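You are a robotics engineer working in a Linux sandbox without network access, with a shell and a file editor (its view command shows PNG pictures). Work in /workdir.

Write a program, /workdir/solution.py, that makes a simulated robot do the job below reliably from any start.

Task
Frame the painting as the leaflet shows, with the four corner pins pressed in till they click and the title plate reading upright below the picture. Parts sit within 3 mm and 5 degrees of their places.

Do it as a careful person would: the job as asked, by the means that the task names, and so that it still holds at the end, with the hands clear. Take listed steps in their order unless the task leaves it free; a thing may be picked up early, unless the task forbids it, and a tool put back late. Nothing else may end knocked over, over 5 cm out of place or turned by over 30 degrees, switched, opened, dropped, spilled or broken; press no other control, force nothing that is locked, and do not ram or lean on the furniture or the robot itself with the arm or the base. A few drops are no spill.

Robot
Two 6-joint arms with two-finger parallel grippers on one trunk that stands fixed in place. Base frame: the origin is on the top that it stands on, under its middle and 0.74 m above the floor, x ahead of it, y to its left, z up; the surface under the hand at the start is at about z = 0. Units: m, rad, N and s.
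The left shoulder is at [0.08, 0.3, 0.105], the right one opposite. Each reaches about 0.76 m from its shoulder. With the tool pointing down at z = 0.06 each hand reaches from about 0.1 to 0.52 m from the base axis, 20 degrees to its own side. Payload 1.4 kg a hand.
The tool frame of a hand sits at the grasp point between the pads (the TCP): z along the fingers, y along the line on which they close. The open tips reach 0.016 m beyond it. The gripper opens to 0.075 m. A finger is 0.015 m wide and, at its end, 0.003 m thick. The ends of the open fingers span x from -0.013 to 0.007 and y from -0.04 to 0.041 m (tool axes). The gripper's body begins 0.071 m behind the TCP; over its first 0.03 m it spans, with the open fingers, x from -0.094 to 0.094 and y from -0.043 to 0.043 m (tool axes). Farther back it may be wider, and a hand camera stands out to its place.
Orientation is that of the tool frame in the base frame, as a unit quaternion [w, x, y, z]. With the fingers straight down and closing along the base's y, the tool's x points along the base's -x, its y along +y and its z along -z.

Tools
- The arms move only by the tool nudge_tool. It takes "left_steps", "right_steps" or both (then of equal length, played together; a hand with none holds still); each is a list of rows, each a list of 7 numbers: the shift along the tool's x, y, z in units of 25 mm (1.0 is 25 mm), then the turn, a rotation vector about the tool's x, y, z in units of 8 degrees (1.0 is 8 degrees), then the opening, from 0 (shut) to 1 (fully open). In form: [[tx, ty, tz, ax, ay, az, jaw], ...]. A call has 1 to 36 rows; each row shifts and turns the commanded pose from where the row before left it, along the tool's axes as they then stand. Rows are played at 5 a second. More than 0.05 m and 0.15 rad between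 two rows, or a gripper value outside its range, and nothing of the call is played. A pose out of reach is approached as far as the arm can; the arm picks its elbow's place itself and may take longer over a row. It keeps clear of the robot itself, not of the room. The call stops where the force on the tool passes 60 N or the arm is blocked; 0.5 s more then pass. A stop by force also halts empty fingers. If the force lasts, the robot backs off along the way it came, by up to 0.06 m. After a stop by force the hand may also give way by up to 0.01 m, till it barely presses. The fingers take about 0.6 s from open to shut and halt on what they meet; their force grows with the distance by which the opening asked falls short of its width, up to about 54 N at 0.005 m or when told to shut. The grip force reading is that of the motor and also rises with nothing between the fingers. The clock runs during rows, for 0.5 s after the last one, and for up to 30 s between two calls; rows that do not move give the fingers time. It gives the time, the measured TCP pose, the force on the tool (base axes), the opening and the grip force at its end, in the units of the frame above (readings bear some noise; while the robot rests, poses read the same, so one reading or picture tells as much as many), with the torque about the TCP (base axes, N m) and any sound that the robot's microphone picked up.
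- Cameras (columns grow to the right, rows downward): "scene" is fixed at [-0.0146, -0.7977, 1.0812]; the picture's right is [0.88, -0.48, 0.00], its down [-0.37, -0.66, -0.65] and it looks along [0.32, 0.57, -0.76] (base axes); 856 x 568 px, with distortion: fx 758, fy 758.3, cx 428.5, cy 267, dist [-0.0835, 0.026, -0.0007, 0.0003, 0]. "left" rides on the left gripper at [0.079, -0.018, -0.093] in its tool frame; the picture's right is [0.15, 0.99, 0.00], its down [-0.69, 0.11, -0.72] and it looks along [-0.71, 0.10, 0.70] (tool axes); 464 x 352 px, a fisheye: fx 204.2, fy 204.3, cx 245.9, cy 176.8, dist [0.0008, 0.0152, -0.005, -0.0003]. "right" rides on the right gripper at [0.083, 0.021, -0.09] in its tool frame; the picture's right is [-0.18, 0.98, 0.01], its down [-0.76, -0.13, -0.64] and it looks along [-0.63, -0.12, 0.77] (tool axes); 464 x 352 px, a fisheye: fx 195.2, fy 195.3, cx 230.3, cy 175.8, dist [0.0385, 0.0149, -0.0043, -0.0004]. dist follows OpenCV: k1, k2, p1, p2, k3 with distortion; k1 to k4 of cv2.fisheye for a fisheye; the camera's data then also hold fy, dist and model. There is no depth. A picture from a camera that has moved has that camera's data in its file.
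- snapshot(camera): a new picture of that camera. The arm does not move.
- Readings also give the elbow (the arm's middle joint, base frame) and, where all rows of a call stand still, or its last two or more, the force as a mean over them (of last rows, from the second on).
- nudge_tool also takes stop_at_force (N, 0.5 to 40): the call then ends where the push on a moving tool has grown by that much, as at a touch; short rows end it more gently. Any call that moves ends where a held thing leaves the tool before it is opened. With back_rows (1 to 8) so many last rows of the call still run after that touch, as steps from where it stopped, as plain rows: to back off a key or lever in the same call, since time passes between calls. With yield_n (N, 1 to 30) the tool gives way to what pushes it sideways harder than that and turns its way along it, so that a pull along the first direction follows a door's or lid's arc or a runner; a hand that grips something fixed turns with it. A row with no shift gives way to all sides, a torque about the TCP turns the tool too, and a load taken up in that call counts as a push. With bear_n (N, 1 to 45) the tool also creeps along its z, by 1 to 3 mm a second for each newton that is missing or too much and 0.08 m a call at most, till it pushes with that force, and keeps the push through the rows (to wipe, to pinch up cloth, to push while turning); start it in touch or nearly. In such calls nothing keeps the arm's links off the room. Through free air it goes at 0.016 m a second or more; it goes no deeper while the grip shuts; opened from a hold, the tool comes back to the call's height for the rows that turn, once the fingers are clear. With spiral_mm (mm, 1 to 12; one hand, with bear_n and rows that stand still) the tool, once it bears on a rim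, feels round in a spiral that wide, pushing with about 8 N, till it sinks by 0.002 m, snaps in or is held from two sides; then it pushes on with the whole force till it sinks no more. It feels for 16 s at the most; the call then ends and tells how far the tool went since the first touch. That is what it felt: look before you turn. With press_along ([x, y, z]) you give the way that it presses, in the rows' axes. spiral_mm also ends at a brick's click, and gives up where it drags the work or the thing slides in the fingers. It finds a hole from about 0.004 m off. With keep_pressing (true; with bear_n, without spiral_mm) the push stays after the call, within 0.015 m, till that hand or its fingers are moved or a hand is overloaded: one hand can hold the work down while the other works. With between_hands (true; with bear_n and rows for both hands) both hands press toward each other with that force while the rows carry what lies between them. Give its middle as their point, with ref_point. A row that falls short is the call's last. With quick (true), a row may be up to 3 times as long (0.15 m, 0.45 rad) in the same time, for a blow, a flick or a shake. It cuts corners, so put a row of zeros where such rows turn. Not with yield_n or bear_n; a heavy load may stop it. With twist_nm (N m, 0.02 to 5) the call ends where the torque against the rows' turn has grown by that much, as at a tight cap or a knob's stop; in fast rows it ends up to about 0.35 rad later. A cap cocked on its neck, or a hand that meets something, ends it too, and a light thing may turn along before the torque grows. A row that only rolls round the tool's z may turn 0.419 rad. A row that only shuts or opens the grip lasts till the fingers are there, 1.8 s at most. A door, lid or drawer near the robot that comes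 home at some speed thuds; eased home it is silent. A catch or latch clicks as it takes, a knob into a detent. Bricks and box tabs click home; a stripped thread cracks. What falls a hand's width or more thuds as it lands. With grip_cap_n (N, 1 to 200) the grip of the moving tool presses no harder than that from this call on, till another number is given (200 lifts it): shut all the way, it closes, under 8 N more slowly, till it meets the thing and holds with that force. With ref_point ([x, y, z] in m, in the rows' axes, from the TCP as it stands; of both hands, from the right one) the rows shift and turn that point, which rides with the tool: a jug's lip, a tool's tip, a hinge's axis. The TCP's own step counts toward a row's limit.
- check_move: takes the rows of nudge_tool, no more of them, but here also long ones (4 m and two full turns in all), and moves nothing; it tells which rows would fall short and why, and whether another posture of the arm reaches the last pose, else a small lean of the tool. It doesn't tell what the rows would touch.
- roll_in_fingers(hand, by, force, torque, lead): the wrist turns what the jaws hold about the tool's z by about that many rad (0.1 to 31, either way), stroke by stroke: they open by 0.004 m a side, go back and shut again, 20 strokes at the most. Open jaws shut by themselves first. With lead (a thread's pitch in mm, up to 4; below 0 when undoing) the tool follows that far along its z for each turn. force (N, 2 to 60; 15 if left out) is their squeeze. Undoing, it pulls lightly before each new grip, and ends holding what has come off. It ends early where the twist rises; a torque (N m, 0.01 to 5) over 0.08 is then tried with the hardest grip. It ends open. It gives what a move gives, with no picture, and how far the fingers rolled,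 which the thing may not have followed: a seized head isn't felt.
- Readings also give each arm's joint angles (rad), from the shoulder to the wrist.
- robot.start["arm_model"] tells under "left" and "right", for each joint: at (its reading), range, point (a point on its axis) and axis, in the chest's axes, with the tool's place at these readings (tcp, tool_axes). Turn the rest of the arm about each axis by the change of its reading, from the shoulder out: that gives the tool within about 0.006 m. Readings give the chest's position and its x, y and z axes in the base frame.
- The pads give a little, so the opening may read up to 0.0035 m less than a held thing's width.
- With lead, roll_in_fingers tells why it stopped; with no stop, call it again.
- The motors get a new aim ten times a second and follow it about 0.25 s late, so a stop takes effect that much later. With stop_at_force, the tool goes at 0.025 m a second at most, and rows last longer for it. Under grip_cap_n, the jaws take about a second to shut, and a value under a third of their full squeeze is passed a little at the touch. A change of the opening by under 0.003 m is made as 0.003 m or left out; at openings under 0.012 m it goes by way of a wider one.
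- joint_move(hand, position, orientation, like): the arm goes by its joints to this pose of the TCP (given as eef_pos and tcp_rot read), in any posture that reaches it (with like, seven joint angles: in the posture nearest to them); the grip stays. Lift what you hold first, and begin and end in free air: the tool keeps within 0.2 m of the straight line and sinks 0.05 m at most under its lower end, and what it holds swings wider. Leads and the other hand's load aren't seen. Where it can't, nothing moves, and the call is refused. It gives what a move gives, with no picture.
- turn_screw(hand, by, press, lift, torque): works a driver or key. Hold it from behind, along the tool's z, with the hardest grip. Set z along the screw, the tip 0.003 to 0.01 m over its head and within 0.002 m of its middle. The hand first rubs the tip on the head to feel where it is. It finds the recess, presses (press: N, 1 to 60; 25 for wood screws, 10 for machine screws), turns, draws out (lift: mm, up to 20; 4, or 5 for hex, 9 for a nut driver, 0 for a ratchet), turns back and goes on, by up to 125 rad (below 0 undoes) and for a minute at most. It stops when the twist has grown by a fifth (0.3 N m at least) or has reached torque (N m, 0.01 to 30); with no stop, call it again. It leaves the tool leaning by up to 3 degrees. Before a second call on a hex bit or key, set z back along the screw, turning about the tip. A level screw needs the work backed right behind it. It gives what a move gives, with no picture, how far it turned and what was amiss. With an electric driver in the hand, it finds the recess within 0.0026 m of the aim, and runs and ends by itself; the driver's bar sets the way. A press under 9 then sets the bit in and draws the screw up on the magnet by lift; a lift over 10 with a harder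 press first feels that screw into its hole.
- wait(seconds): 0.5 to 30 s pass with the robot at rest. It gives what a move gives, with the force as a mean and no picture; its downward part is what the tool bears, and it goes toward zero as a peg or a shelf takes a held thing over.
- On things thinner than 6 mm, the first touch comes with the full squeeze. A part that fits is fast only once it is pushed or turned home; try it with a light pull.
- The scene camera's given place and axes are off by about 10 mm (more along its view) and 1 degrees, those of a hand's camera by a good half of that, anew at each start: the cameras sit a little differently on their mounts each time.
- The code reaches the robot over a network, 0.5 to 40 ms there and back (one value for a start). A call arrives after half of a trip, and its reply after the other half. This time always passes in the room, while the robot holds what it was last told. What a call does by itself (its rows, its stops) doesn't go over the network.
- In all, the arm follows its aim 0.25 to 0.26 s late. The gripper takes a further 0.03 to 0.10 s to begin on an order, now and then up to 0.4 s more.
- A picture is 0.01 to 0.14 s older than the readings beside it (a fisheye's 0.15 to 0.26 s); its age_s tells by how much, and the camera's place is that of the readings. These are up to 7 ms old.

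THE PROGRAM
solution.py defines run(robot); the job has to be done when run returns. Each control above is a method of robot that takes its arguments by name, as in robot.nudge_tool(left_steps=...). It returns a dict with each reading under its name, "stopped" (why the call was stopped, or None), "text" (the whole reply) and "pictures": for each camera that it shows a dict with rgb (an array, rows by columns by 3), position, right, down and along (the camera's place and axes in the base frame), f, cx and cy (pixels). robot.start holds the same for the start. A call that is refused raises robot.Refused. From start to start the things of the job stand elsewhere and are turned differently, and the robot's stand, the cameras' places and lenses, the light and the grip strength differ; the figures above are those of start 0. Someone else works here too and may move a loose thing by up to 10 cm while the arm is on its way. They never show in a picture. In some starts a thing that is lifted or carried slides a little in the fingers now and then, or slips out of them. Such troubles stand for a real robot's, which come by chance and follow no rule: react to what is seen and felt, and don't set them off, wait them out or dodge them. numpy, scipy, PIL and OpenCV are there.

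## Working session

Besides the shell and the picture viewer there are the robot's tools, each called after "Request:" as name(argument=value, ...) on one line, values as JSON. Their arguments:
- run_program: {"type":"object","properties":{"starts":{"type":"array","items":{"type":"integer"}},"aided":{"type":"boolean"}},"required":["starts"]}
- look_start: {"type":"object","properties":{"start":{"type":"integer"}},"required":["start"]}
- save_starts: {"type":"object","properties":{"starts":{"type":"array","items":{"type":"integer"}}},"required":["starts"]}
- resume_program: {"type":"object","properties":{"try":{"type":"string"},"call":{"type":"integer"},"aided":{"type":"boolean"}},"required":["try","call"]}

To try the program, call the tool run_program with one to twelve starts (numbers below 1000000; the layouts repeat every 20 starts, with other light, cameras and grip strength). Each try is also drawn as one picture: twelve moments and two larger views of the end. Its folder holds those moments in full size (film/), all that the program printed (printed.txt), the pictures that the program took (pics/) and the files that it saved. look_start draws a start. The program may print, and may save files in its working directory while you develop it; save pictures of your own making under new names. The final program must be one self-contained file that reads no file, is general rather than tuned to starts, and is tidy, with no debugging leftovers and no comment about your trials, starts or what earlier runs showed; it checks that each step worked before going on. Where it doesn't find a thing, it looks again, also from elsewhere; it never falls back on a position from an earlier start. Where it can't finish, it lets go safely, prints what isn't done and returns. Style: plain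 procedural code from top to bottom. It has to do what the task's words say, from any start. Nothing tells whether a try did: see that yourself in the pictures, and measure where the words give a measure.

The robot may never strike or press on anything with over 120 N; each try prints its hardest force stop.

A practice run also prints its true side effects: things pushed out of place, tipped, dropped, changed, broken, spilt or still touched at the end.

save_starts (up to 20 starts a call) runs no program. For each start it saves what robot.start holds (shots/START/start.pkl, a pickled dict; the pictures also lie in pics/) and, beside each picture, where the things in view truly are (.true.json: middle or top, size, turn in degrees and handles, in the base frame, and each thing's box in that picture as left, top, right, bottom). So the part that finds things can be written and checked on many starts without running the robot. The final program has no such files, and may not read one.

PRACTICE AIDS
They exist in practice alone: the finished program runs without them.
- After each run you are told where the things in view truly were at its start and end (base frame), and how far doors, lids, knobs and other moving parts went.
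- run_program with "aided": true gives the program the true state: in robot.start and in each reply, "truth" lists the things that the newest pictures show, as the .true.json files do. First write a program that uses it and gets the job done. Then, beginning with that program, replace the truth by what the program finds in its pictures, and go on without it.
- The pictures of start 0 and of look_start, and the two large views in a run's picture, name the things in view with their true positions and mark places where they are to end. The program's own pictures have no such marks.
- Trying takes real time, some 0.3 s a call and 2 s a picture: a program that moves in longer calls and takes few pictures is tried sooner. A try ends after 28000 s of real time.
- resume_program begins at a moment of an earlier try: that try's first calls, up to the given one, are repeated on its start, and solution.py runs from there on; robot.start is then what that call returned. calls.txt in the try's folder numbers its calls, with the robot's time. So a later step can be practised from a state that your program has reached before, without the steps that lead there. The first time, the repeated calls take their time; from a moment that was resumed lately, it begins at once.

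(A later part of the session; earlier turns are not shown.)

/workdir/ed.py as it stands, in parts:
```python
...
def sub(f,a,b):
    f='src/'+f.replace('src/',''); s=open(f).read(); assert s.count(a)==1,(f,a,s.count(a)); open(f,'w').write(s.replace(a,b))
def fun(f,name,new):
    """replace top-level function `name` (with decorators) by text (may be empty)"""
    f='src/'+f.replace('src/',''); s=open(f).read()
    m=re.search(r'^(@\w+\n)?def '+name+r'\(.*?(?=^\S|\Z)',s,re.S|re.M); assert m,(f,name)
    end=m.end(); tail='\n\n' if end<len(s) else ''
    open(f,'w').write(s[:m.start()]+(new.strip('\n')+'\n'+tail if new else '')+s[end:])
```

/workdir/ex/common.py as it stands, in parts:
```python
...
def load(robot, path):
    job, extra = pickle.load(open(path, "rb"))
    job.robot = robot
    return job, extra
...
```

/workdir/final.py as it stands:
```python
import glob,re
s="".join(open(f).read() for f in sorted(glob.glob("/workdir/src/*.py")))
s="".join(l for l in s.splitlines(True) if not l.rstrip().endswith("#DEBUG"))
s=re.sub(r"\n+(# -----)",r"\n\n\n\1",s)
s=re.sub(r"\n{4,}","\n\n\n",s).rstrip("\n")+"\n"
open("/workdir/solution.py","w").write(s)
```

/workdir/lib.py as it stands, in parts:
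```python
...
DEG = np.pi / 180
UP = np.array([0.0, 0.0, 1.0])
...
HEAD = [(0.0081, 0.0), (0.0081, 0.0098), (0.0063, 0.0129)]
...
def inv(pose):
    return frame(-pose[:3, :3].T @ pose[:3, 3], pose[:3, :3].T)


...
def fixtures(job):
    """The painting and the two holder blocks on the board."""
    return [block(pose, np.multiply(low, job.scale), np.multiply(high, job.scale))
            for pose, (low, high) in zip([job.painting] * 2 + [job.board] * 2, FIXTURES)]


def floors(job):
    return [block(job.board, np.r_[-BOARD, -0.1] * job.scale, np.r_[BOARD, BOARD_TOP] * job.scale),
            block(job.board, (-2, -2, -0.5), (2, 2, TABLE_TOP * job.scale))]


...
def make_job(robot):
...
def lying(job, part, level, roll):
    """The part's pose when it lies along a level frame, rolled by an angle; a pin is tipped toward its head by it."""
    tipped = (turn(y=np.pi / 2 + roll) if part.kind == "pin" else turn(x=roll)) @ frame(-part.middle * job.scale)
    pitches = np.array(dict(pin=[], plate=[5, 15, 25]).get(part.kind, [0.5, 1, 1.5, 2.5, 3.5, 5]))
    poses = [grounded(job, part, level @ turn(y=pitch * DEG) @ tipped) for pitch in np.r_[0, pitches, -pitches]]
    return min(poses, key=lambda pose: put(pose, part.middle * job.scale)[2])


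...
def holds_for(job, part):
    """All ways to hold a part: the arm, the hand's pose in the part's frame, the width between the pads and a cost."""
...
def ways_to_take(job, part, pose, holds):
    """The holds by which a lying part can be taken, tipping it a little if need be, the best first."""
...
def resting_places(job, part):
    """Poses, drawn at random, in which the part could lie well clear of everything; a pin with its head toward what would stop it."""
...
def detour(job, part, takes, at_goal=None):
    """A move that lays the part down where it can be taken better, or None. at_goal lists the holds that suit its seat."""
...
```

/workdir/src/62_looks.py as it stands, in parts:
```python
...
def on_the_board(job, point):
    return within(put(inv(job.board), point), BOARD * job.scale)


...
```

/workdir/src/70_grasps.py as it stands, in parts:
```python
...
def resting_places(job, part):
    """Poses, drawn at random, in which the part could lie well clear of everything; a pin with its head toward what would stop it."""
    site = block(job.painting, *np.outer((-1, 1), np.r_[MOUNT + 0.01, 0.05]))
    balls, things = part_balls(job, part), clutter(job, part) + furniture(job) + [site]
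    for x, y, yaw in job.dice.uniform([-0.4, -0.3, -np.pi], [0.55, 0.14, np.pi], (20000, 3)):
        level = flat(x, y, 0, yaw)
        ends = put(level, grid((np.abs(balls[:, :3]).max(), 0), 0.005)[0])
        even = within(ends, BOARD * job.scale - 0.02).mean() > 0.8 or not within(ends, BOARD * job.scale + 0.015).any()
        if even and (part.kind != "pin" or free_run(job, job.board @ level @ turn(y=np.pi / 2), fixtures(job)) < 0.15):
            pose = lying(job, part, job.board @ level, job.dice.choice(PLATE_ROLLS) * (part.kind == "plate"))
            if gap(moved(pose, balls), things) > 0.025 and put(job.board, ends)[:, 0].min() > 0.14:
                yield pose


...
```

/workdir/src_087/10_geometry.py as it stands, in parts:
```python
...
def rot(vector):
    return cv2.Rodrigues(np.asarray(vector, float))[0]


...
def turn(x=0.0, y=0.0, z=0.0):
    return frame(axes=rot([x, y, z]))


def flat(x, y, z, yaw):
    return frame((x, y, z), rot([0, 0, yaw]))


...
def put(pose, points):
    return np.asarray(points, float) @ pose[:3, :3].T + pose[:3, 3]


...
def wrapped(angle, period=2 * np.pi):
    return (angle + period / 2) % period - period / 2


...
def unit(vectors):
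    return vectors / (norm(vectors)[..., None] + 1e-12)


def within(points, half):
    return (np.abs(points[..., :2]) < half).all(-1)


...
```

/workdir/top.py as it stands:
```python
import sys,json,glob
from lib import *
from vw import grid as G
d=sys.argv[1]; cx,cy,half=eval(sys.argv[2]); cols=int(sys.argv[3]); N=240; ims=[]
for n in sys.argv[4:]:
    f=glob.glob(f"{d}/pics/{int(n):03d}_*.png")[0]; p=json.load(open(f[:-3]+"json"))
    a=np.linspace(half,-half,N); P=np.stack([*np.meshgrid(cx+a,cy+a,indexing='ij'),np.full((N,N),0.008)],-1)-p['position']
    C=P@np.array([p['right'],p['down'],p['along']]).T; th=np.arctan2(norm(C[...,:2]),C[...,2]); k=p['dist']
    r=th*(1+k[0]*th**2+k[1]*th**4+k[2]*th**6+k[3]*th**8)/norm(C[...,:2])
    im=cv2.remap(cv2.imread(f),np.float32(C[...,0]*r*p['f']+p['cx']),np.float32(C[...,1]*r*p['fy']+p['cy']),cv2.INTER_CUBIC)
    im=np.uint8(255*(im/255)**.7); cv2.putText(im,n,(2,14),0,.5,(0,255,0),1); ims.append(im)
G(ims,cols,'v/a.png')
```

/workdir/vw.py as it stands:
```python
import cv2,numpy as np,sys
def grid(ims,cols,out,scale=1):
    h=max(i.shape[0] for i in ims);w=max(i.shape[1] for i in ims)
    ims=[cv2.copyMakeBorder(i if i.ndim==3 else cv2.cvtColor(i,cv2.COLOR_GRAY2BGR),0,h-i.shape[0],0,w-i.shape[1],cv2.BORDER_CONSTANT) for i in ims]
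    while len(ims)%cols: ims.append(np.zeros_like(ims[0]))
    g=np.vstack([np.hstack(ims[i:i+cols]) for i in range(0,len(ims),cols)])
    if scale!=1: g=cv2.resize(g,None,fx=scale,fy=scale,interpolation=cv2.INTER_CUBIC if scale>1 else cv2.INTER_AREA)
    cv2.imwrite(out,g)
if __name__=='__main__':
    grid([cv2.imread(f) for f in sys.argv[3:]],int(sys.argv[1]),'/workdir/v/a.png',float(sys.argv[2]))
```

```bash
cd /workdir && awk '$2>480 && $2<830' runs/089_start705/calls.txt | cut -c1-110 | head -150; sed -n 2016,2131p solution.py
```

```text
177 481.8 s nudge_tool
178 481.8 s snapshot
179 483.5 s nudge_tool
180 484.8 s nudge_tool
181 486.2 s nudge_tool
182 487.3 s nudge_tool
183 488.7 s nudge_tool
184 491.0 s nudge_tool
185 492.3 s nudge_tool
186 493.7 s nudge_tool
187 495.0 s nudge_tool
188 496.2 s nudge_tool
189 497.3 s nudge_tool
190 500.1 s nudge_tool
191 505.8 s nudge_tool
192 510.0 s nudge_tool
193 510.0 s snapshot
194 514.3 s nudge_tool
195 514.3 s snapshot
196 517.7 s nudge_tool
197 517.7 s snapshot
198 519.3 s nudge_tool
199 520.9 s nudge_tool
200 522.2 s nudge_tool
201 523.3 s nudge_tool
202 525.9 s nudge_tool
203 527.2 s nudge_tool
204 530.0 s nudge_tool
205 533.4 s nudge_tool
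206 534.9 s nudge_tool
207 534.9 s snapshot
208 538.4 s nudge_tool
209 538.4 s snapshot
210 544.0 s nudge_tool
211 547.4 s nudge_tool
212 548.8 s nudge_tool
213 548.8 s snapshot
214 554.5 s nudge_tool
215 557.5 s nudge_tool
216 557.5 s snapshot
217 561.3 s nudge_tool
218 561.3 s snapshot
219 566.0 s nudge_tool
220 566.0 s snapshot
221 569.7 s nudge_tool
222 569.7 s snapshot
223 574.4 s nudge_tool
224 574.4 s snapshot
225 579.2 s nudge_tool
226 585.6 s nudge_tool
227 585.6 s snapshot
228 597.0 s nudge_tool
229 597.0 s snapshot
230 604.3 s nudge_tool
231 608.3 s nudge_tool
232 608.3 s snapshot
233 611.7 s nudge_tool
234 611.7 s snapshot
235 615.1 s nudge_tool
236 615.1 s snapshot
237 618.9 s nudge_tool
238 618.9 s snapshot
239 626.9 s nudge_tool
240 629.8 s nudge_tool
241 629.9 s snapshot
242 640.4 s nudge_tool
243 640.4 s snapshot
244 644.3 s nudge_tool
245 644.3 s snapshot
246 654.0 s nudge_tool
247 654.0 s snapshot
248 655.4 s nudge_tool
249 657.0 s nudge_tool
250 658.5 s nudge_tool
251 659.9 s nudge_tool
252 661.0 s nudge_tool
253 662.3 s nudge_tool
254 665.1 s nudge_tool
255 669.5 s nudge_tool
256 669.5 s snapshot
257 671.1 s nudge_tool
258 672.6 s nudge_tool
259 673.8 s nudge_tool
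260 674.9 s nudge_tool
261 676.2 s nudge_tool
262 679.0 s nudge_tool
263 680.5 s nudge_tool
264 682.0 s nudge_tool
265 682.1 s snapshot
266 686.7 s nudge_tool
267 686.7 s snapshot
268 693.5 s nudge_tool
269 693.5 s snapshot
270 700.5 s nudge_tool
271 700.5 s snapshot
272 702.0 s nudge_tool
273 703.5 s nudge_tool
274 705.1 s nudge_tool
275 706.4 s nudge_tool
276 707.5 s nudge_tool
277 708.9 s nudge_tool
278 711.6 s nudge_tool
279 717.4 s nudge_tool
280 717.4 s snapshot
281 719.0 s nudge_tool
282 720.5 s nudge_tool
283 721.9 s nudge_tool
284 723.2 s nudge_tool
285 726.0 s nudge_tool
286 727.5 s nudge_tool
287 729.0 s nudge_tool
288 729.1 s snapshot
289 733.5 s nudge_tool
290 733.5 s snapshot
291 737.5 s nudge_tool
292 737.5 s snapshot
293 742.8 s nudge_tool
294 747.2 s nudge_tool
295 747.2 s snapshot
296 752.9 s nudge_tool
297 752.9 s snapshot
298 754.4 s nudge_tool
299 755.9 s nudge_tool
300 757.5 s nudge_tool
301 758.8 s nudge_tool
302 760.4 s nudge_tool
303 763.1 s nudge_tool
304 768.1 s nudge_tool
305 768.1 s snapshot
306 769.8 s nudge_tool
307 771.1 s nudge_tool
308 772.4 s nudge_tool
309 773.6 s nudge_tool
310 774.7 s nudge_tool
311 775.9 s nudge_tool
312 778.0 s nudge_tool
313 779.1 s nudge_tool
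314 781.9 s nudge_tool
315 787.6 s nudge_tool
316 792.0 s nudge_tool
317 792.0 s snapshot
318 796.3 s nudge_tool
319 796.3 s snapshot
320 801.0 s nudge_tool
321 801.0 s snapshot
322 809.1 s nudge_tool
323 809.1 s snapshot
324 813.5 s nudge_tool
325 813.5 s snapshot
326 820.8 s nudge_tool
def let_go(job, arm, extra=0.01):
    part = arm.held
    part.pose, part.grip, arm.held = hand_now(arm) @ part.grip, None, None
    set_jaw(job, arm, arm.opening + extra)


def lay_down(job, arm, pose):
    """Lay the held part down at a free place, and see whether a pin stays there."""
    part = arm.held
    check_grip(job, arm, hover(job, arm, pose @ inv(part.grip)))
    hand = raised(pose, 0.001) @ inv(part.grip)
    lower(job, arm, hand, 0.002)
    let_go(job, arm)
    rise(job, arm, -0.03 * hand[:3, 2] * (abs(hand[2, 1]) > 0.65))
    if part.kind == "pin":
        part.last = part.pose
        find_again(job, part, hover(job, arm, hand, FULL_OPENING), True)


def empty_hands(job):
    """Lay down whatever is held."""
    for arm in job.arms:
        part = arm.held
        if part is not None:
            rise(job, arm, height=0.02)
            hold = SimpleNamespace(arm=arm, hand=inv(part.grip), width=part.hold.width, cost=0.0)
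            move = detour(job, part, [(0.0, hold, None), (1.0, part.hold, None)])
            if move is None:
                raise Trouble(f"there is no place to lay the {part.name} down")
            lay_down(job, arm, move.goal)


def lay_aside(job, part, worst=np.inf):
    """Try to take a part, by a hold no more awkward than the worst, and to lay it at a free place. Tells whether there was a way."""
    takes = ways_to_take(job, part, part.pose, holds_for(job, part))
    move = detour(job, part, [way for way in takes if way[0] < worst and len(part.missed) < 4])
    if move and take(job, part, move):
        lay_down(job, move.hold.arm, move.goal)
    return move is not None


def slide(job, arm, way, target):
    """Move the hand in a direction till it is level with a point, or till something holds it back by a few newtons."""
    long_strokes = (target - hand_now(arm)[:3, 3]) @ way / 0.014
    for stroke in range(6 + int(long_strokes)):
        short = (target - hand_now(arm)[:3, 3]) @ way
        if short > 0.0005 and arm.force[2] < 12:
            shift(job, arm, way * (min(short, 0.014) if stroke < long_strokes else min(0.7 * short + 0.0005, 0.0025)), 0.0015)


def poke_pose(job, spot, way):
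    """The arm whose shut fingertips best push on a spot in a level direction, with its poses before and at the touch."""
    best, things = (np.inf, None, None, None), [thing for thing in clutter(job) + floors(job) if distance_to(thing, spot) < 0.2]
    for arm, yaw, lean, side in product(job.arms, range(0, 360, 15), range(-55, 56, 11), range(-30, 31, 15)):
        hand = flat(*spot, math.atan2(way[1], way[0]) + yaw * DEG) @ turn(y=lean * DEG) @ turn(x=side * DEG) @ DOWN
        balls = moved(hand, hand_balls(0))
        ahead, height = (balls[:, :3] - spot) @ way + balls[:, 3], balls[:, 2] - spot[2]
        tip, flank = ahead[height < 0.006].max(), ahead[height < 0.016].max()
        hold = SimpleNamespace(arm=arm, hand=frame(-way * (flank + 0.008)) @ hand, width=0.0, cost=400 * (flank - tip))
        cost = strain(job, hold, frame(), things, best[0])
        if cost < best[0]:
            best = cost, arm, hold.hand, frame(-way * (tip + flank) / 2) @ hand
    return best[1:]


def poke(job, spot, way, distance):
    """Push lightly on a spot with the shut fingertips; spot and direction are in the painting's frame. Tells whether a hand could."""
    arm, start, touch = poke_pose(job, put(job.painting, spot), job.painting[:3, :3] @ way)
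    if arm is None:
        return False
    start, end = inv(job.painting) @ start, put(inv(job.painting), touch[:3, 3]) + np.multiply(way, distance)
    follow_painting(job, hover(job, arm, job.painting @ start, 0.0))
    held_up = lower(job, arm, job.painting @ start)
    free = held_up < 0.004
    if free:
        shift(job, arm, UP * 0.002 * (held_up > 0))
        slide(job, arm, job.painting[:3, :3] @ way, put(job.painting, end))
    rise(job, arm, job.painting[:3, :3] @ way * -0.006 * free)
    return free


def draw(job, part, way, distance):
    """Move a laid rail sideways with the inside of one finger. The direction is in the painting's frame."""
    holds = [hold for hold in holds_for(job, part) if abs(hold.hand[0, 3]) < 0.08]
    for _, hold, start in ways_to_take(job, part, job.painting @ raised(part.seat, 0.003), holds)[:1]:
        hand = inv(job.painting) @ frame((part.pose - start)[:3, 3] * [1, 1, 0]) @ start @ hold.hand
        follow_painting(job, hover(job, hold.arm, job.painting @ hand, hold.width + 0.014))
        hand, way = job.painting @ hand, job.painting[:3, :3] @ way
        free = lower(job, hold.arm, hand) < 0.003
        if free:
            slide(job, hold.arm, way, hand[:3, 3] + way * (0.007 + distance))
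        rise(job, hold.arm, -0.006 * way * free)


def rake(job, part):
    """Draw a pin in from the very end of an arm's reach with the flat of the shut fingers. Tells whether that was done."""
    head = put(part.pose, UP * HEAD[-1][1] / 2)
    arm = nearer_arm_first(job, head)[0]
    if part.kind != "pin" or norm((head - arm.base)[:2]) < 0.62:
        return False
    level, things = flat(*head, math.atan2(*(head - arm.base)[1::-1])), clutter(job, part) + floors(job)
    beyond = np.clip(min(distance_to(thing, head) for thing in furniture(job)), 0.004, 0.018)
    for lean, roll in product(range(42, 67, 3), (-90, 90)):
        start, end = (level @ frame((x, 0, 0.002)) @ turn(y=-lean * DEG) @ turn(z=roll * DEG) @ DOWN @ frame((0.003, 0, 0))
                      for x in (beyond, -0.06))
        ease = min(slack(arm, joints_for(arm, hand)) for hand in (raised(start, HOVER), start, end))
        if ease > 0.1 + 0.015 * max(0, 57 - lean) and min(finger_room(arm, hand, 0, things) for hand in (start, end)) > 0.002:
            hover(job, arm, start, 0.0)
            lower(job, arm, start)
            slide(job, arm, -level[:3, 0], end[:3, 3])
            part.pose = frame(-0.07 * level[:3, 0]) @ part.pose
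            rise(job, arm)
            return True
    return False
```

```bash
cd /workdir && python3 top.py runs/089_start705 "(0.33,-0.45,0.2)" 4 198 229 256 286 288 297 307 309 311 313 323 366
```

```text
(no output)
```

View /workdir/v/a.png

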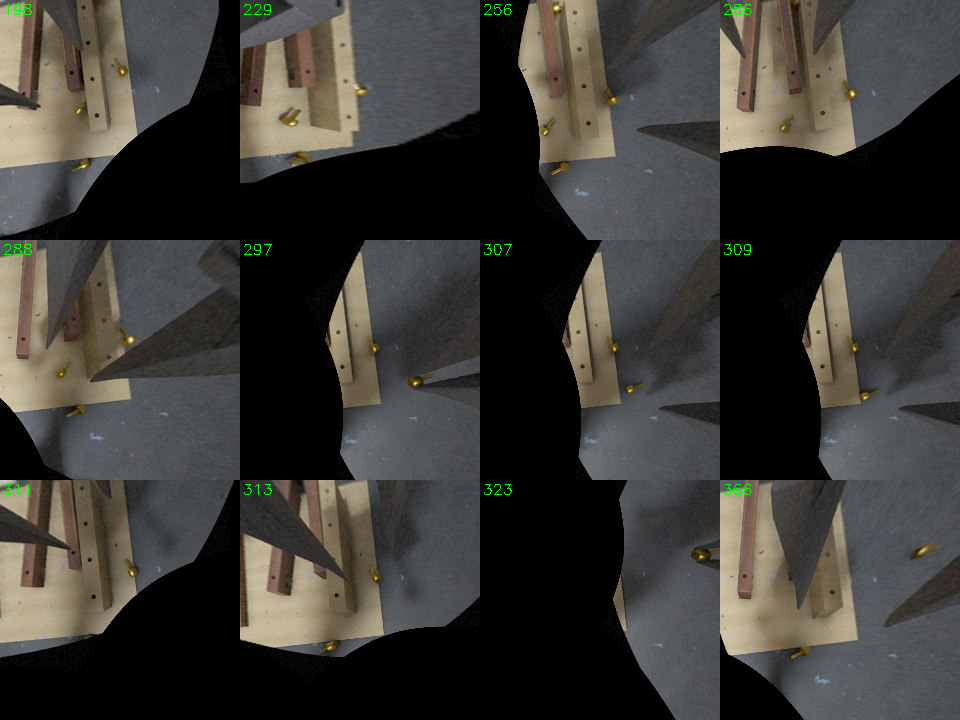

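```bash
cd /workdir && rm -rf src_089 && cp -r src src_089 && grep -n "free_run" src/*.py && cat ed.py && sed -n 20,47p solution.py && sed -n 265,300p solution.py
```

```text
src/62_looks.py:78:def free_run(job, pose, things):
src/62_looks.py:90:    return (part.kind == "pin" and abs(part.pose[2, 2]) < 0.8 and free_run(job, part.pose, fixtures(job)) == 1
src/62_looks.py:158:            seconds = free_run(job, part.pose, clutter(job, part)) / norm(part.creep)
src/70_grasps.py:144:        if even and (part.kind != "pin" or free_run(job, job.board @ level @ turn(y=np.pi / 2), fixtures(job)) < 0.15):
src/70_grasps.py:159:    track = put(pose, np.outer(np.linspace(0, free_run(job, pose, fixtures(job)), 8), UP))
import re
def sub(f,a,b):
    f='src/'+f.replace('src/',''); s=open(f).read(); assert s.count(a)==1,(f,a,s.count(a)); open(f,'w').write(s.replace(a,b))
def fun(f,name,new):
    """replace top-level function `name` (with decorators) by text (may be empty)"""
    f='src/'+f.replace('src/',''); s=open(f).read()
    m=re.search(r'^(@\w+\n)?def '+name+r'\(.*?(?=^\S|\Z)',s,re.S|re.M); assert m,(f,name)
    end=m.end(); tail='\n\n' if end<len(s) else ''
    open(f,'w').write(s[:m.start()]+(new.strip('\n')+'\n'+tail if new else '')+s[end:])
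KIT = [("long rail", "long", 2), ("short rail", "short", 2), ("title plate", "plate", 1), ("corner pin", "pin", 4)]
CANVAS = np.array([0.119, 0.089])
CANVAS_TOP = 0.0038
MOUNT = np.array([0.142, 0.112])
CORNER = np.array([0.132, 0.102])
BOARD = np.array([0.438, 0.164])
BOARD_TOP, TABLE_TOP = -0.009, -0.013
HOLE_RADIUS = 0.0035
SIGNS = [(-1, -1), (1, -1), (1, 1), (-1, 1)]
RAIL_HALF, RAIL_HEIGHT, NOTCH_HALF, OVERHANG, INLAY = 0.012, 0.018, 0.0125, 0.028, 0.0086
HEAD = [(0.0081, 0.0), (0.0081, 0.0098), (0.0063, 0.0129)]
SHAFT = [(0.0026, 0.0), (0.0026, -0.0212), (0.0015, -0.0224)]
PLATE, TITLE = np.array([0.035, 0.008, 0.008]), "FAR TREES"
PEG, PEG_PLACE, PEG_HOLE = [(0.0022, 0.0), (0.0022, -0.008), (0.0015, -0.009)], 0.024, 0.0027
FIXTURES = [((-0.142, -0.112, -0.02), (0.142, 0.112, 0.0)), ((-0.119, -0.089, -0.02), (0.119, 0.089, CANVAS_TOP)),
            ((-0.424, -0.012, -0.02), (-0.35, 0.012, 0.005)), ((0.3585, -0.115, -0.02), (0.3875, 0.115, 0.02))]
HOLDER_HOLES = np.array([(0.373, y, 0.0195) for y in (-0.09, -0.03, 0.03, 0.09)])
# A finger's sections: distance behind the tip, near and far edge along the hand's x, thickness.
FINGERTIP_AS_SEEN = [(0.001, 0.0062, -0.0047, 0.0026), (0.031, 0.007, -0.029, 0.0076)]
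FINGER_SECTIONS = [(0.0, 0.005, -0.005, 0.003), (0.003, 0.007, -0.008, 0.003), (0.008, 0.007, -0.012, 0.005),
                   (0.014, 0.007, -0.017, 0.006), (0.022, 0.007, -0.023, 0.008), (0.034, 0.007, -0.033, 0.012),
                   (0.05, 0.007, -0.05, 0.019), (0.07, 0.007, -0.085, 0.025), (0.085, 0.007, -0.093, 0.025)]
# Half widths and tops of the foot, neck and pole of the robot's mast, and how far back the arms may go.
MAST, REAR = [(0.056, 0.06), (0.045, 0.125), (0.03, 0.9)], -0.11


# ---------------------------------------------------------------- poses and cameras



def leaflet(job):
    return block(job.site @ frame((0, 0.17, TABLE_TOP)) @ turn(x=-35 * DEG), (-0.211, 0, 0), (0.211, 0.025, 0.33))


def furniture(job):
    """What stands about and has to be given a wide berth: leaflet, walls, shelves, the robot's mast and the arms' feet."""
    things = [leaflet(job),
              block(flat(*job.site[:3, 3], -np.pi / 2), (-2, 0.37, -1), (2, 1, 1)),
              block(job.site, (-1, -0.3, -1), (-0.62, 1, 1)),
              block(frame(), (-1, -2, -1), (REAR, 2, 1))]
    things += [block(frame(), (-0.2, -half, -0.1), (half, half, top)) for half, top in MAST]
    return things + [block(frame(arm.base), (-0.085, -0.075, -0.2), (0.077, 0.075, 0.02)) for arm in job.arms]


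def fixtures(job):
    """The painting and the two holder blocks on the board."""
    return [block(pose, np.multiply(low, job.scale), np.multiply(high, job.scale))
            for pose, (low, high) in zip([job.painting] * 2 + [job.board] * 2, FIXTURES)]


def floors(job):
    return [block(job.board, np.r_[-BOARD, -0.1] * job.scale, np.r_[BOARD, BOARD_TOP] * job.scale),
            block(job.board, (-2, -2, -0.5), (2, 2, TABLE_TOP * job.scale))]


def clutter(job, but=None):
    """Fixtures, a margin over the canvas, and all parts that lie somewhere."""
    lying = [part for part in job.parts if part is not but and part.pose is not None and part.grip is None]
    canvas = block(job.painting, np.r_[-CANVAS, 0] * job.scale, np.r_[CANVAS, CANVAS_TOP + 0.0018] * job.scale)
    return fixtures(job) + [canvas] + [block(part.pose, low * job.scale, high * job.scale)
                                       for part in lying for low, high in part.boxes]


def part_balls(job, part):
```

```bash
cd /workdir && python3 - <<'EOF'
from ed import *
fun('62_looks.py','free_run','''
def free_run(job, pose, things, margin=0.0):
    """How far a lying pin can creep head first till one of the things, or from the table the board's edge, stops it; 1 m at most.

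    It may veer a little, and get round a corner that it meets within the margin.
    """
    barriers = things if on_the_board(job, pose[:3, 3]) else things + floors(job)[:1]
    ahead, steps, runs = unit(pose[:3, 2] * [1, 1, 0] + 1e-9), np.r_[np.arange(0, 0.25, 0.004), 1.0], []
    for side in (-UP, UP):
        track = pose[:3, 3] + margin * np.cross(side, ahead) + np.outer(steps + HEAD[-1][1], rot(side * 10 * DEG) @ ahead)
        runs.append(steps[np.any([within(put(into, track), half[:2]) for into, half in barriers], axis=0) | (steps == 1)][0])
    return max(runs)
''')
sub('62_looks.py','free_run(job, part.pose, fixtures(job)) == 1','free_run(job, part.pose, fixtures(job), 0.015 * part.creep.any()) == 1')
sub('70_grasps.py','''        level = flat(x, y, 0, yaw)
''','''        square = part.kind == "pin" and job.dice.random() < 0.4
        level = flat(x, y, 0, yaw - square * wrapped(yaw, np.pi / 2))
''')
sub('70_grasps.py','turn(y=np.pi / 2), fixtures(job)) < 0.15','turn(y=np.pi / 2), fixtures(job), 0.035) < 0.15')
EOF
grep -n "def wrapped" -A3 src/10_geometry.py; grep -n "def make_job" -A16 src/58_parts.py; awk 'length>140' src/*.py; ls *.py | tr '\n' ' '
```

```text
48:def wrapped(angle, period=2 * np.pi):
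49-    return (angle + period / 2) % period - period / 2
50-
51-
    say("calibrated", len(views), round(job.scale, 4), np.sqrt((job.misfit ** 2).mean(0)).round(1), [arm.tips_seen is not None for arm in job.arms])  #DEBUG
    say("clear", part.name, put(inv(job.board), part.pose[:3, 3]).round(3), part.pose[2, :3].round(2), worst, takes and round(takes[0][0], 1), move and round(move.cost, 1))  #DEBUG
    say("  poke", arm.name, start[:3, 2].round(2), start[:3, 0].round(2), ((put(inv(job.painting), hand_now(arm)[:3, 3]) - end) * 1000).round(1), arm.force)  #DEBUG
        say("  draw", part.name, hold.arm.name, round(distance, 4), ((hand_now(hold.arm) - hand)[:3, 3] @ job.painting[:3, :3] * 1000).round(1))  #DEBUG
            say("stray?", round(job.time, 1), round(job.time - then, 1), part.pose[:3, 3], part.pose[:3, 2], round(part.score, 2), (part.creep * 1000).round(2))  #DEBUG
    say("catch", round(job.time, 1), (start @ hold.hand)[2, :3], round(score, 2), pose[:3, 3], ((pose - part.pose)[:3, 3] * 1000).round(1))  #DEBUG
    def rep(tag): say("  ", tag, ((put(inv(job.painting) @ hand_now(arm), part.grip[:3, 3]) - (side * CORNER[0] * job.scale, 0, 0)) * 1000).round(1), round(arm.force[2]), end="")  #DEBUG
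    say("    view", view.arm.name, (np.array(errors) * 1000).round(1).tolist(), (put(inv(job.painting @ frame(seat[:3, 3])), view.pose[:3, 3]) * 100).round(), end="")  #DEBUG
    say("  dip", step, (miss @ job.painting[:3, :3] * -1000).round(1), round(askew(job, arm, seat), 1), round(arm.force[2]), end=" ->")  #DEBUG
    say("  press", arm.name, round(score, 2), mm(inv(job.painting @ frame(part.seat[:3, 3])) @ pose), hand[:3, 2].round(2), arm.opening, end="")  #DEBUG
blobs.py cal.py crop.py data.py dev.py dips.py e.py e1.py e10.py e11.py e12.py e13.py e14.py e15.py e16.py e17.py e2.py e3.py e4.py e5.py e6.py e7.py e8.py e9.py ed.py final.py final_084.py final_087.py final_089.py geo.py lib.py lint.py solution.py t1.py t10.py t100.py t101.py t102.py t103.py t104.py t105.py t106.py t107.py t11.py t110.py t12.py t13.py t14.py t15.py t16.py t17.py t18.py t2.py t20.py t21.py t21b.py t22.py t23.py t24.py t25.py t26.py t27.py t28.py t29.py t3.py t30.py t31.py t32.py t33.py t34.py t35.py t36.py t37.py t38.py t39.py t4.py t40.py t41.py t42.py t43.py t44.py t45.py t46.py t47.py t48.py t49.py t5.py t50.py t51.py t52.py t53.py t54.py t55.py t56.py t57.py t58.py t59.py t6.py t60.py t61.py t62.py t63.py t64.py t65.py t66.py t67.py t7.py t70.py t71.py t72.py t73.py t74.py t75.py t76.py t77.py t78.py t79.py t8.py t80.py t81.py t82.py t83.py t84.py t85.py t86.py t87.py t88.py t89.py t9.py t90.py t91.py t92.py t93.py t94.py t95.py t96.py t97.py t98.py t99.py top.py trk.py vw.py 
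```

```bash
cd /workdir && python3 final.py && python3 lint.py solution.py x; cat t107.py | head -30; sed -n 1048,1084p solution.py; ls shots | head -50 | tr '\n' ' '
```

```text
unused globals {'run'}
unused in liking {'target'}
unused attributes set()
from data import *
import json
ims=[]
for s,P in ((406,[(.591,-.433),(.662,-.359)]),(416,[(.655,-.403)]),(6,[(.572,-.485),(.633,-.388)]),(16,[(.645,-.4)]),(26,[(.596,-.479),(.625,-.367)]),(36,[(.661,-.389)]),(66,[(.57,-.47),(.632,-.389)]),(216,[(.633,-.394)])):
    f=sorted(glob.glob(f'runs/079_start{s}/pics/*scene.png'))[0]; im=cv2.imread(f); J=json.load(open(f[:-3]+'json'))
    for p in P:
        u=project(J,put(inv(stated_pose(J)),(*p,0))); cv2.circle(im,np.int32(u),28,(0,255,0),1)
    ims.append(cv2.resize(im,(428,284),interpolation=cv2.INTER_AREA))
cv2.imwrite('v/a.png',np.vstack([np.hstack((ims+[ims[0]*0])[i:i+3]) for i in (0,3,6)]))
def make_job(robot):
    job = SimpleNamespace(robot=robot, arms=[make_arm(robot.start, name) for name in ("left", "right")], holds={}, clicks=0,
                          parts=[make_part(name, kind) for name, kind, count in KIT for _ in range(count)],
                          painting=AHEAD, site=AHEAD, board=AHEAD, scale=0.97, dice=np.random.default_rng(0))
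    take_readings(job, robot.start)
    for arm in job.arms:
        arm.lens = robot.start["pictures"][arm.name]
        arm.stated_mount = inv(arm.aim) @ stated_pose(arm.lens)
        arm.mount = inv(arm.tip) @ arm.stated_mount
    return job


# ---------------------------------------------------------------- the parts
# A rail's frame lies in the middle of its underside, a pin's under its head, the plate's under its block; z is up
# once the part is in place, and x runs along rails and plate.

def make_part(name, kind):
    part = SimpleNamespace(name=name, kind=kind, pose=None, last=None, grip=None, seat=None, done=False,
                           tries=0, missed=[], creep=np.zeros(3), time=0.0, restless=False)
    if kind == "pin":
        boxes = [((-0.0085, -0.0085, 0), (0.0085, 0.0085, HEAD[-1][1])), ((-0.003, -0.003, SHAFT[-1][1]), (0.003, 0.003, 0))]
        part.solids = [turned(HEAD), turned(SHAFT)]
    elif kind == "plate":
        boxes = [(PLATE * [-1, -1, 0], PLATE), ((-PEG_PLACE - 0.002, -0.002, PEG[-1][1]), (PEG_PLACE + 0.002, 0.002, -0.005))]
        part.solids = [np.array(list(product(*zip(*boxes[0]))))] + [turned(PEG) + (x, 0, 0) for x in (-PEG_PLACE, PEG_PLACE)]
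    else:
        part.span = CORNER[int(kind == "short")]
        end, lap = part.span + OVERHANG, RAIL_HEIGHT / 2 * (kind == "short")
        stretches = [(-end, -part.span - NOTCH_HALF), (NOTCH_HALF - part.span, part.span - NOTCH_HALF), (part.span + NOTCH_HALF, end)]
        boxes = [((a, -RAIL_HALF, 0), (b, RAIL_HALF, RAIL_HEIGHT)) for a, b in stretches]
        boxes.append(((-end, -RAIL_HALF, lap), (end, RAIL_HALF, lap + RAIL_HEIGHT / 2)))
    part.boxes, part.is_rail = np.array(boxes), kind not in ("pin", "plate")
    part.points = rail_edges(kind)[:, :3] if part.is_rail else np.vstack(part.solids)
    part.middle = (part.points.min(0) + part.points.max(0)) / 2 if kind != "pin" else UP * 0.004
    return part


0 1 10 100 1000 1019 11 12 120 13 14 140 15 16 160 17 18 19 2 20 21 22 23 25 26 28 29 3 30 31 32 33 34 35 36 38 39 4 40 41 5 55 6 60 61 66 67 68 7 70 
```

```bash
cd /workdir && cat > t108.py <<'EOF'
import pickle,time,sys,importlib
import numpy as np
from types import SimpleNamespace
for mod in ('final_089','solution'):
    S=importlib.import_module(mod)
    for (x,y,a) in ((.379,-.043,-84),(.303,.062,-86),(.381,-.066,-96)):
        job=S.make_job(SimpleNamespace(start=pickle.load(open('shots/5/start.pkl','rb'))))
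        job.painting=job.site=job.board=S.flat(x,y,0.004,a*S.DEG)
        pin=job.parts[-1]; pin.restless=True
        out=[]
        for k in range(4):
            pin.pose=S.lying(job,pin,job.board@S.flat(.25,0,0,k*1.5),0)
            t=time.time()
            takes=S.ways_to_take(job,pin,pin.pose,S.holds_for(job,pin))
            m=S.detour(job,pin,takes)
            g=S.inv(job.board)@m.goal
            out.append("(%.2f,%.2f) hd %d c%.1f t%.1f"%(g[0,3],g[1,3],np.degrees(np.arctan2(g[1,2],g[0,2])),m.cost,time.time()-t))
        print(mod,len(list(S.resting_places(job,pin))),*out,sep=' | ')
EOF
python3 t108.py
```

```text
final_089 | 1439 | (0.54,0.08) hd 170 c11.7 t3.9 | (-0.02,-0.21) hd 96 c10.3 t4.5 | (0.55,0.01) hd -176 c8.3 t3.4 | (-0.06,-0.22) hd 95 c11.2 t4.3
final_089 | 1018 | (0.54,0.12) hd -178 c7.1 t4.6 | (0.49,0.10) hd 168 c9.2 t4.7 | (0.55,0.01) hd -176 c8.1 t4.1 | (0.55,0.01) hd -179 c6.8 t4.0
final_089 | 1323 | (0.54,0.12) hd -178 c7.9 t4.1 | (-0.18,-0.20) hd 89 c10.2 t4.7 | (0.55,0.01) hd -176 c7.9 t3.6 | (-0.07,-0.23) hd 69 c11.8 t4.3
solution | 815 | (0.55,-0.06) hd -180 c6.9 t4.1 | (-0.18,-0.20) hd 90 c9.0 t4.6 | (0.55,-0.04) hd 180 c7.0 t4.1 | (0.47,-0.05) hd 180 c9.8 t4.9
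solution | 531 | (0.55,-0.06) hd -180 c6.8 t5.2 | (0.55,0.04) hd -180 c7.5 t5.3 | (0.55,-0.03) hd -180 c7.1 t4.5 | (0.55,0.01) hd -180 c6.8 t4.9
solution | 859 | (0.55,-0.06) hd -180 c6.8 t3.9 | (-0.19,-0.23) hd 90 c8.4 t4.2 | (0.47,0.05) hd 180 c8.0 t3.9 | (0.47,-0.09) hd -180 c8.5 t4.5
```

```bash
cd /workdir && cp solution.py final_090.py
```

```text
(no output)
```

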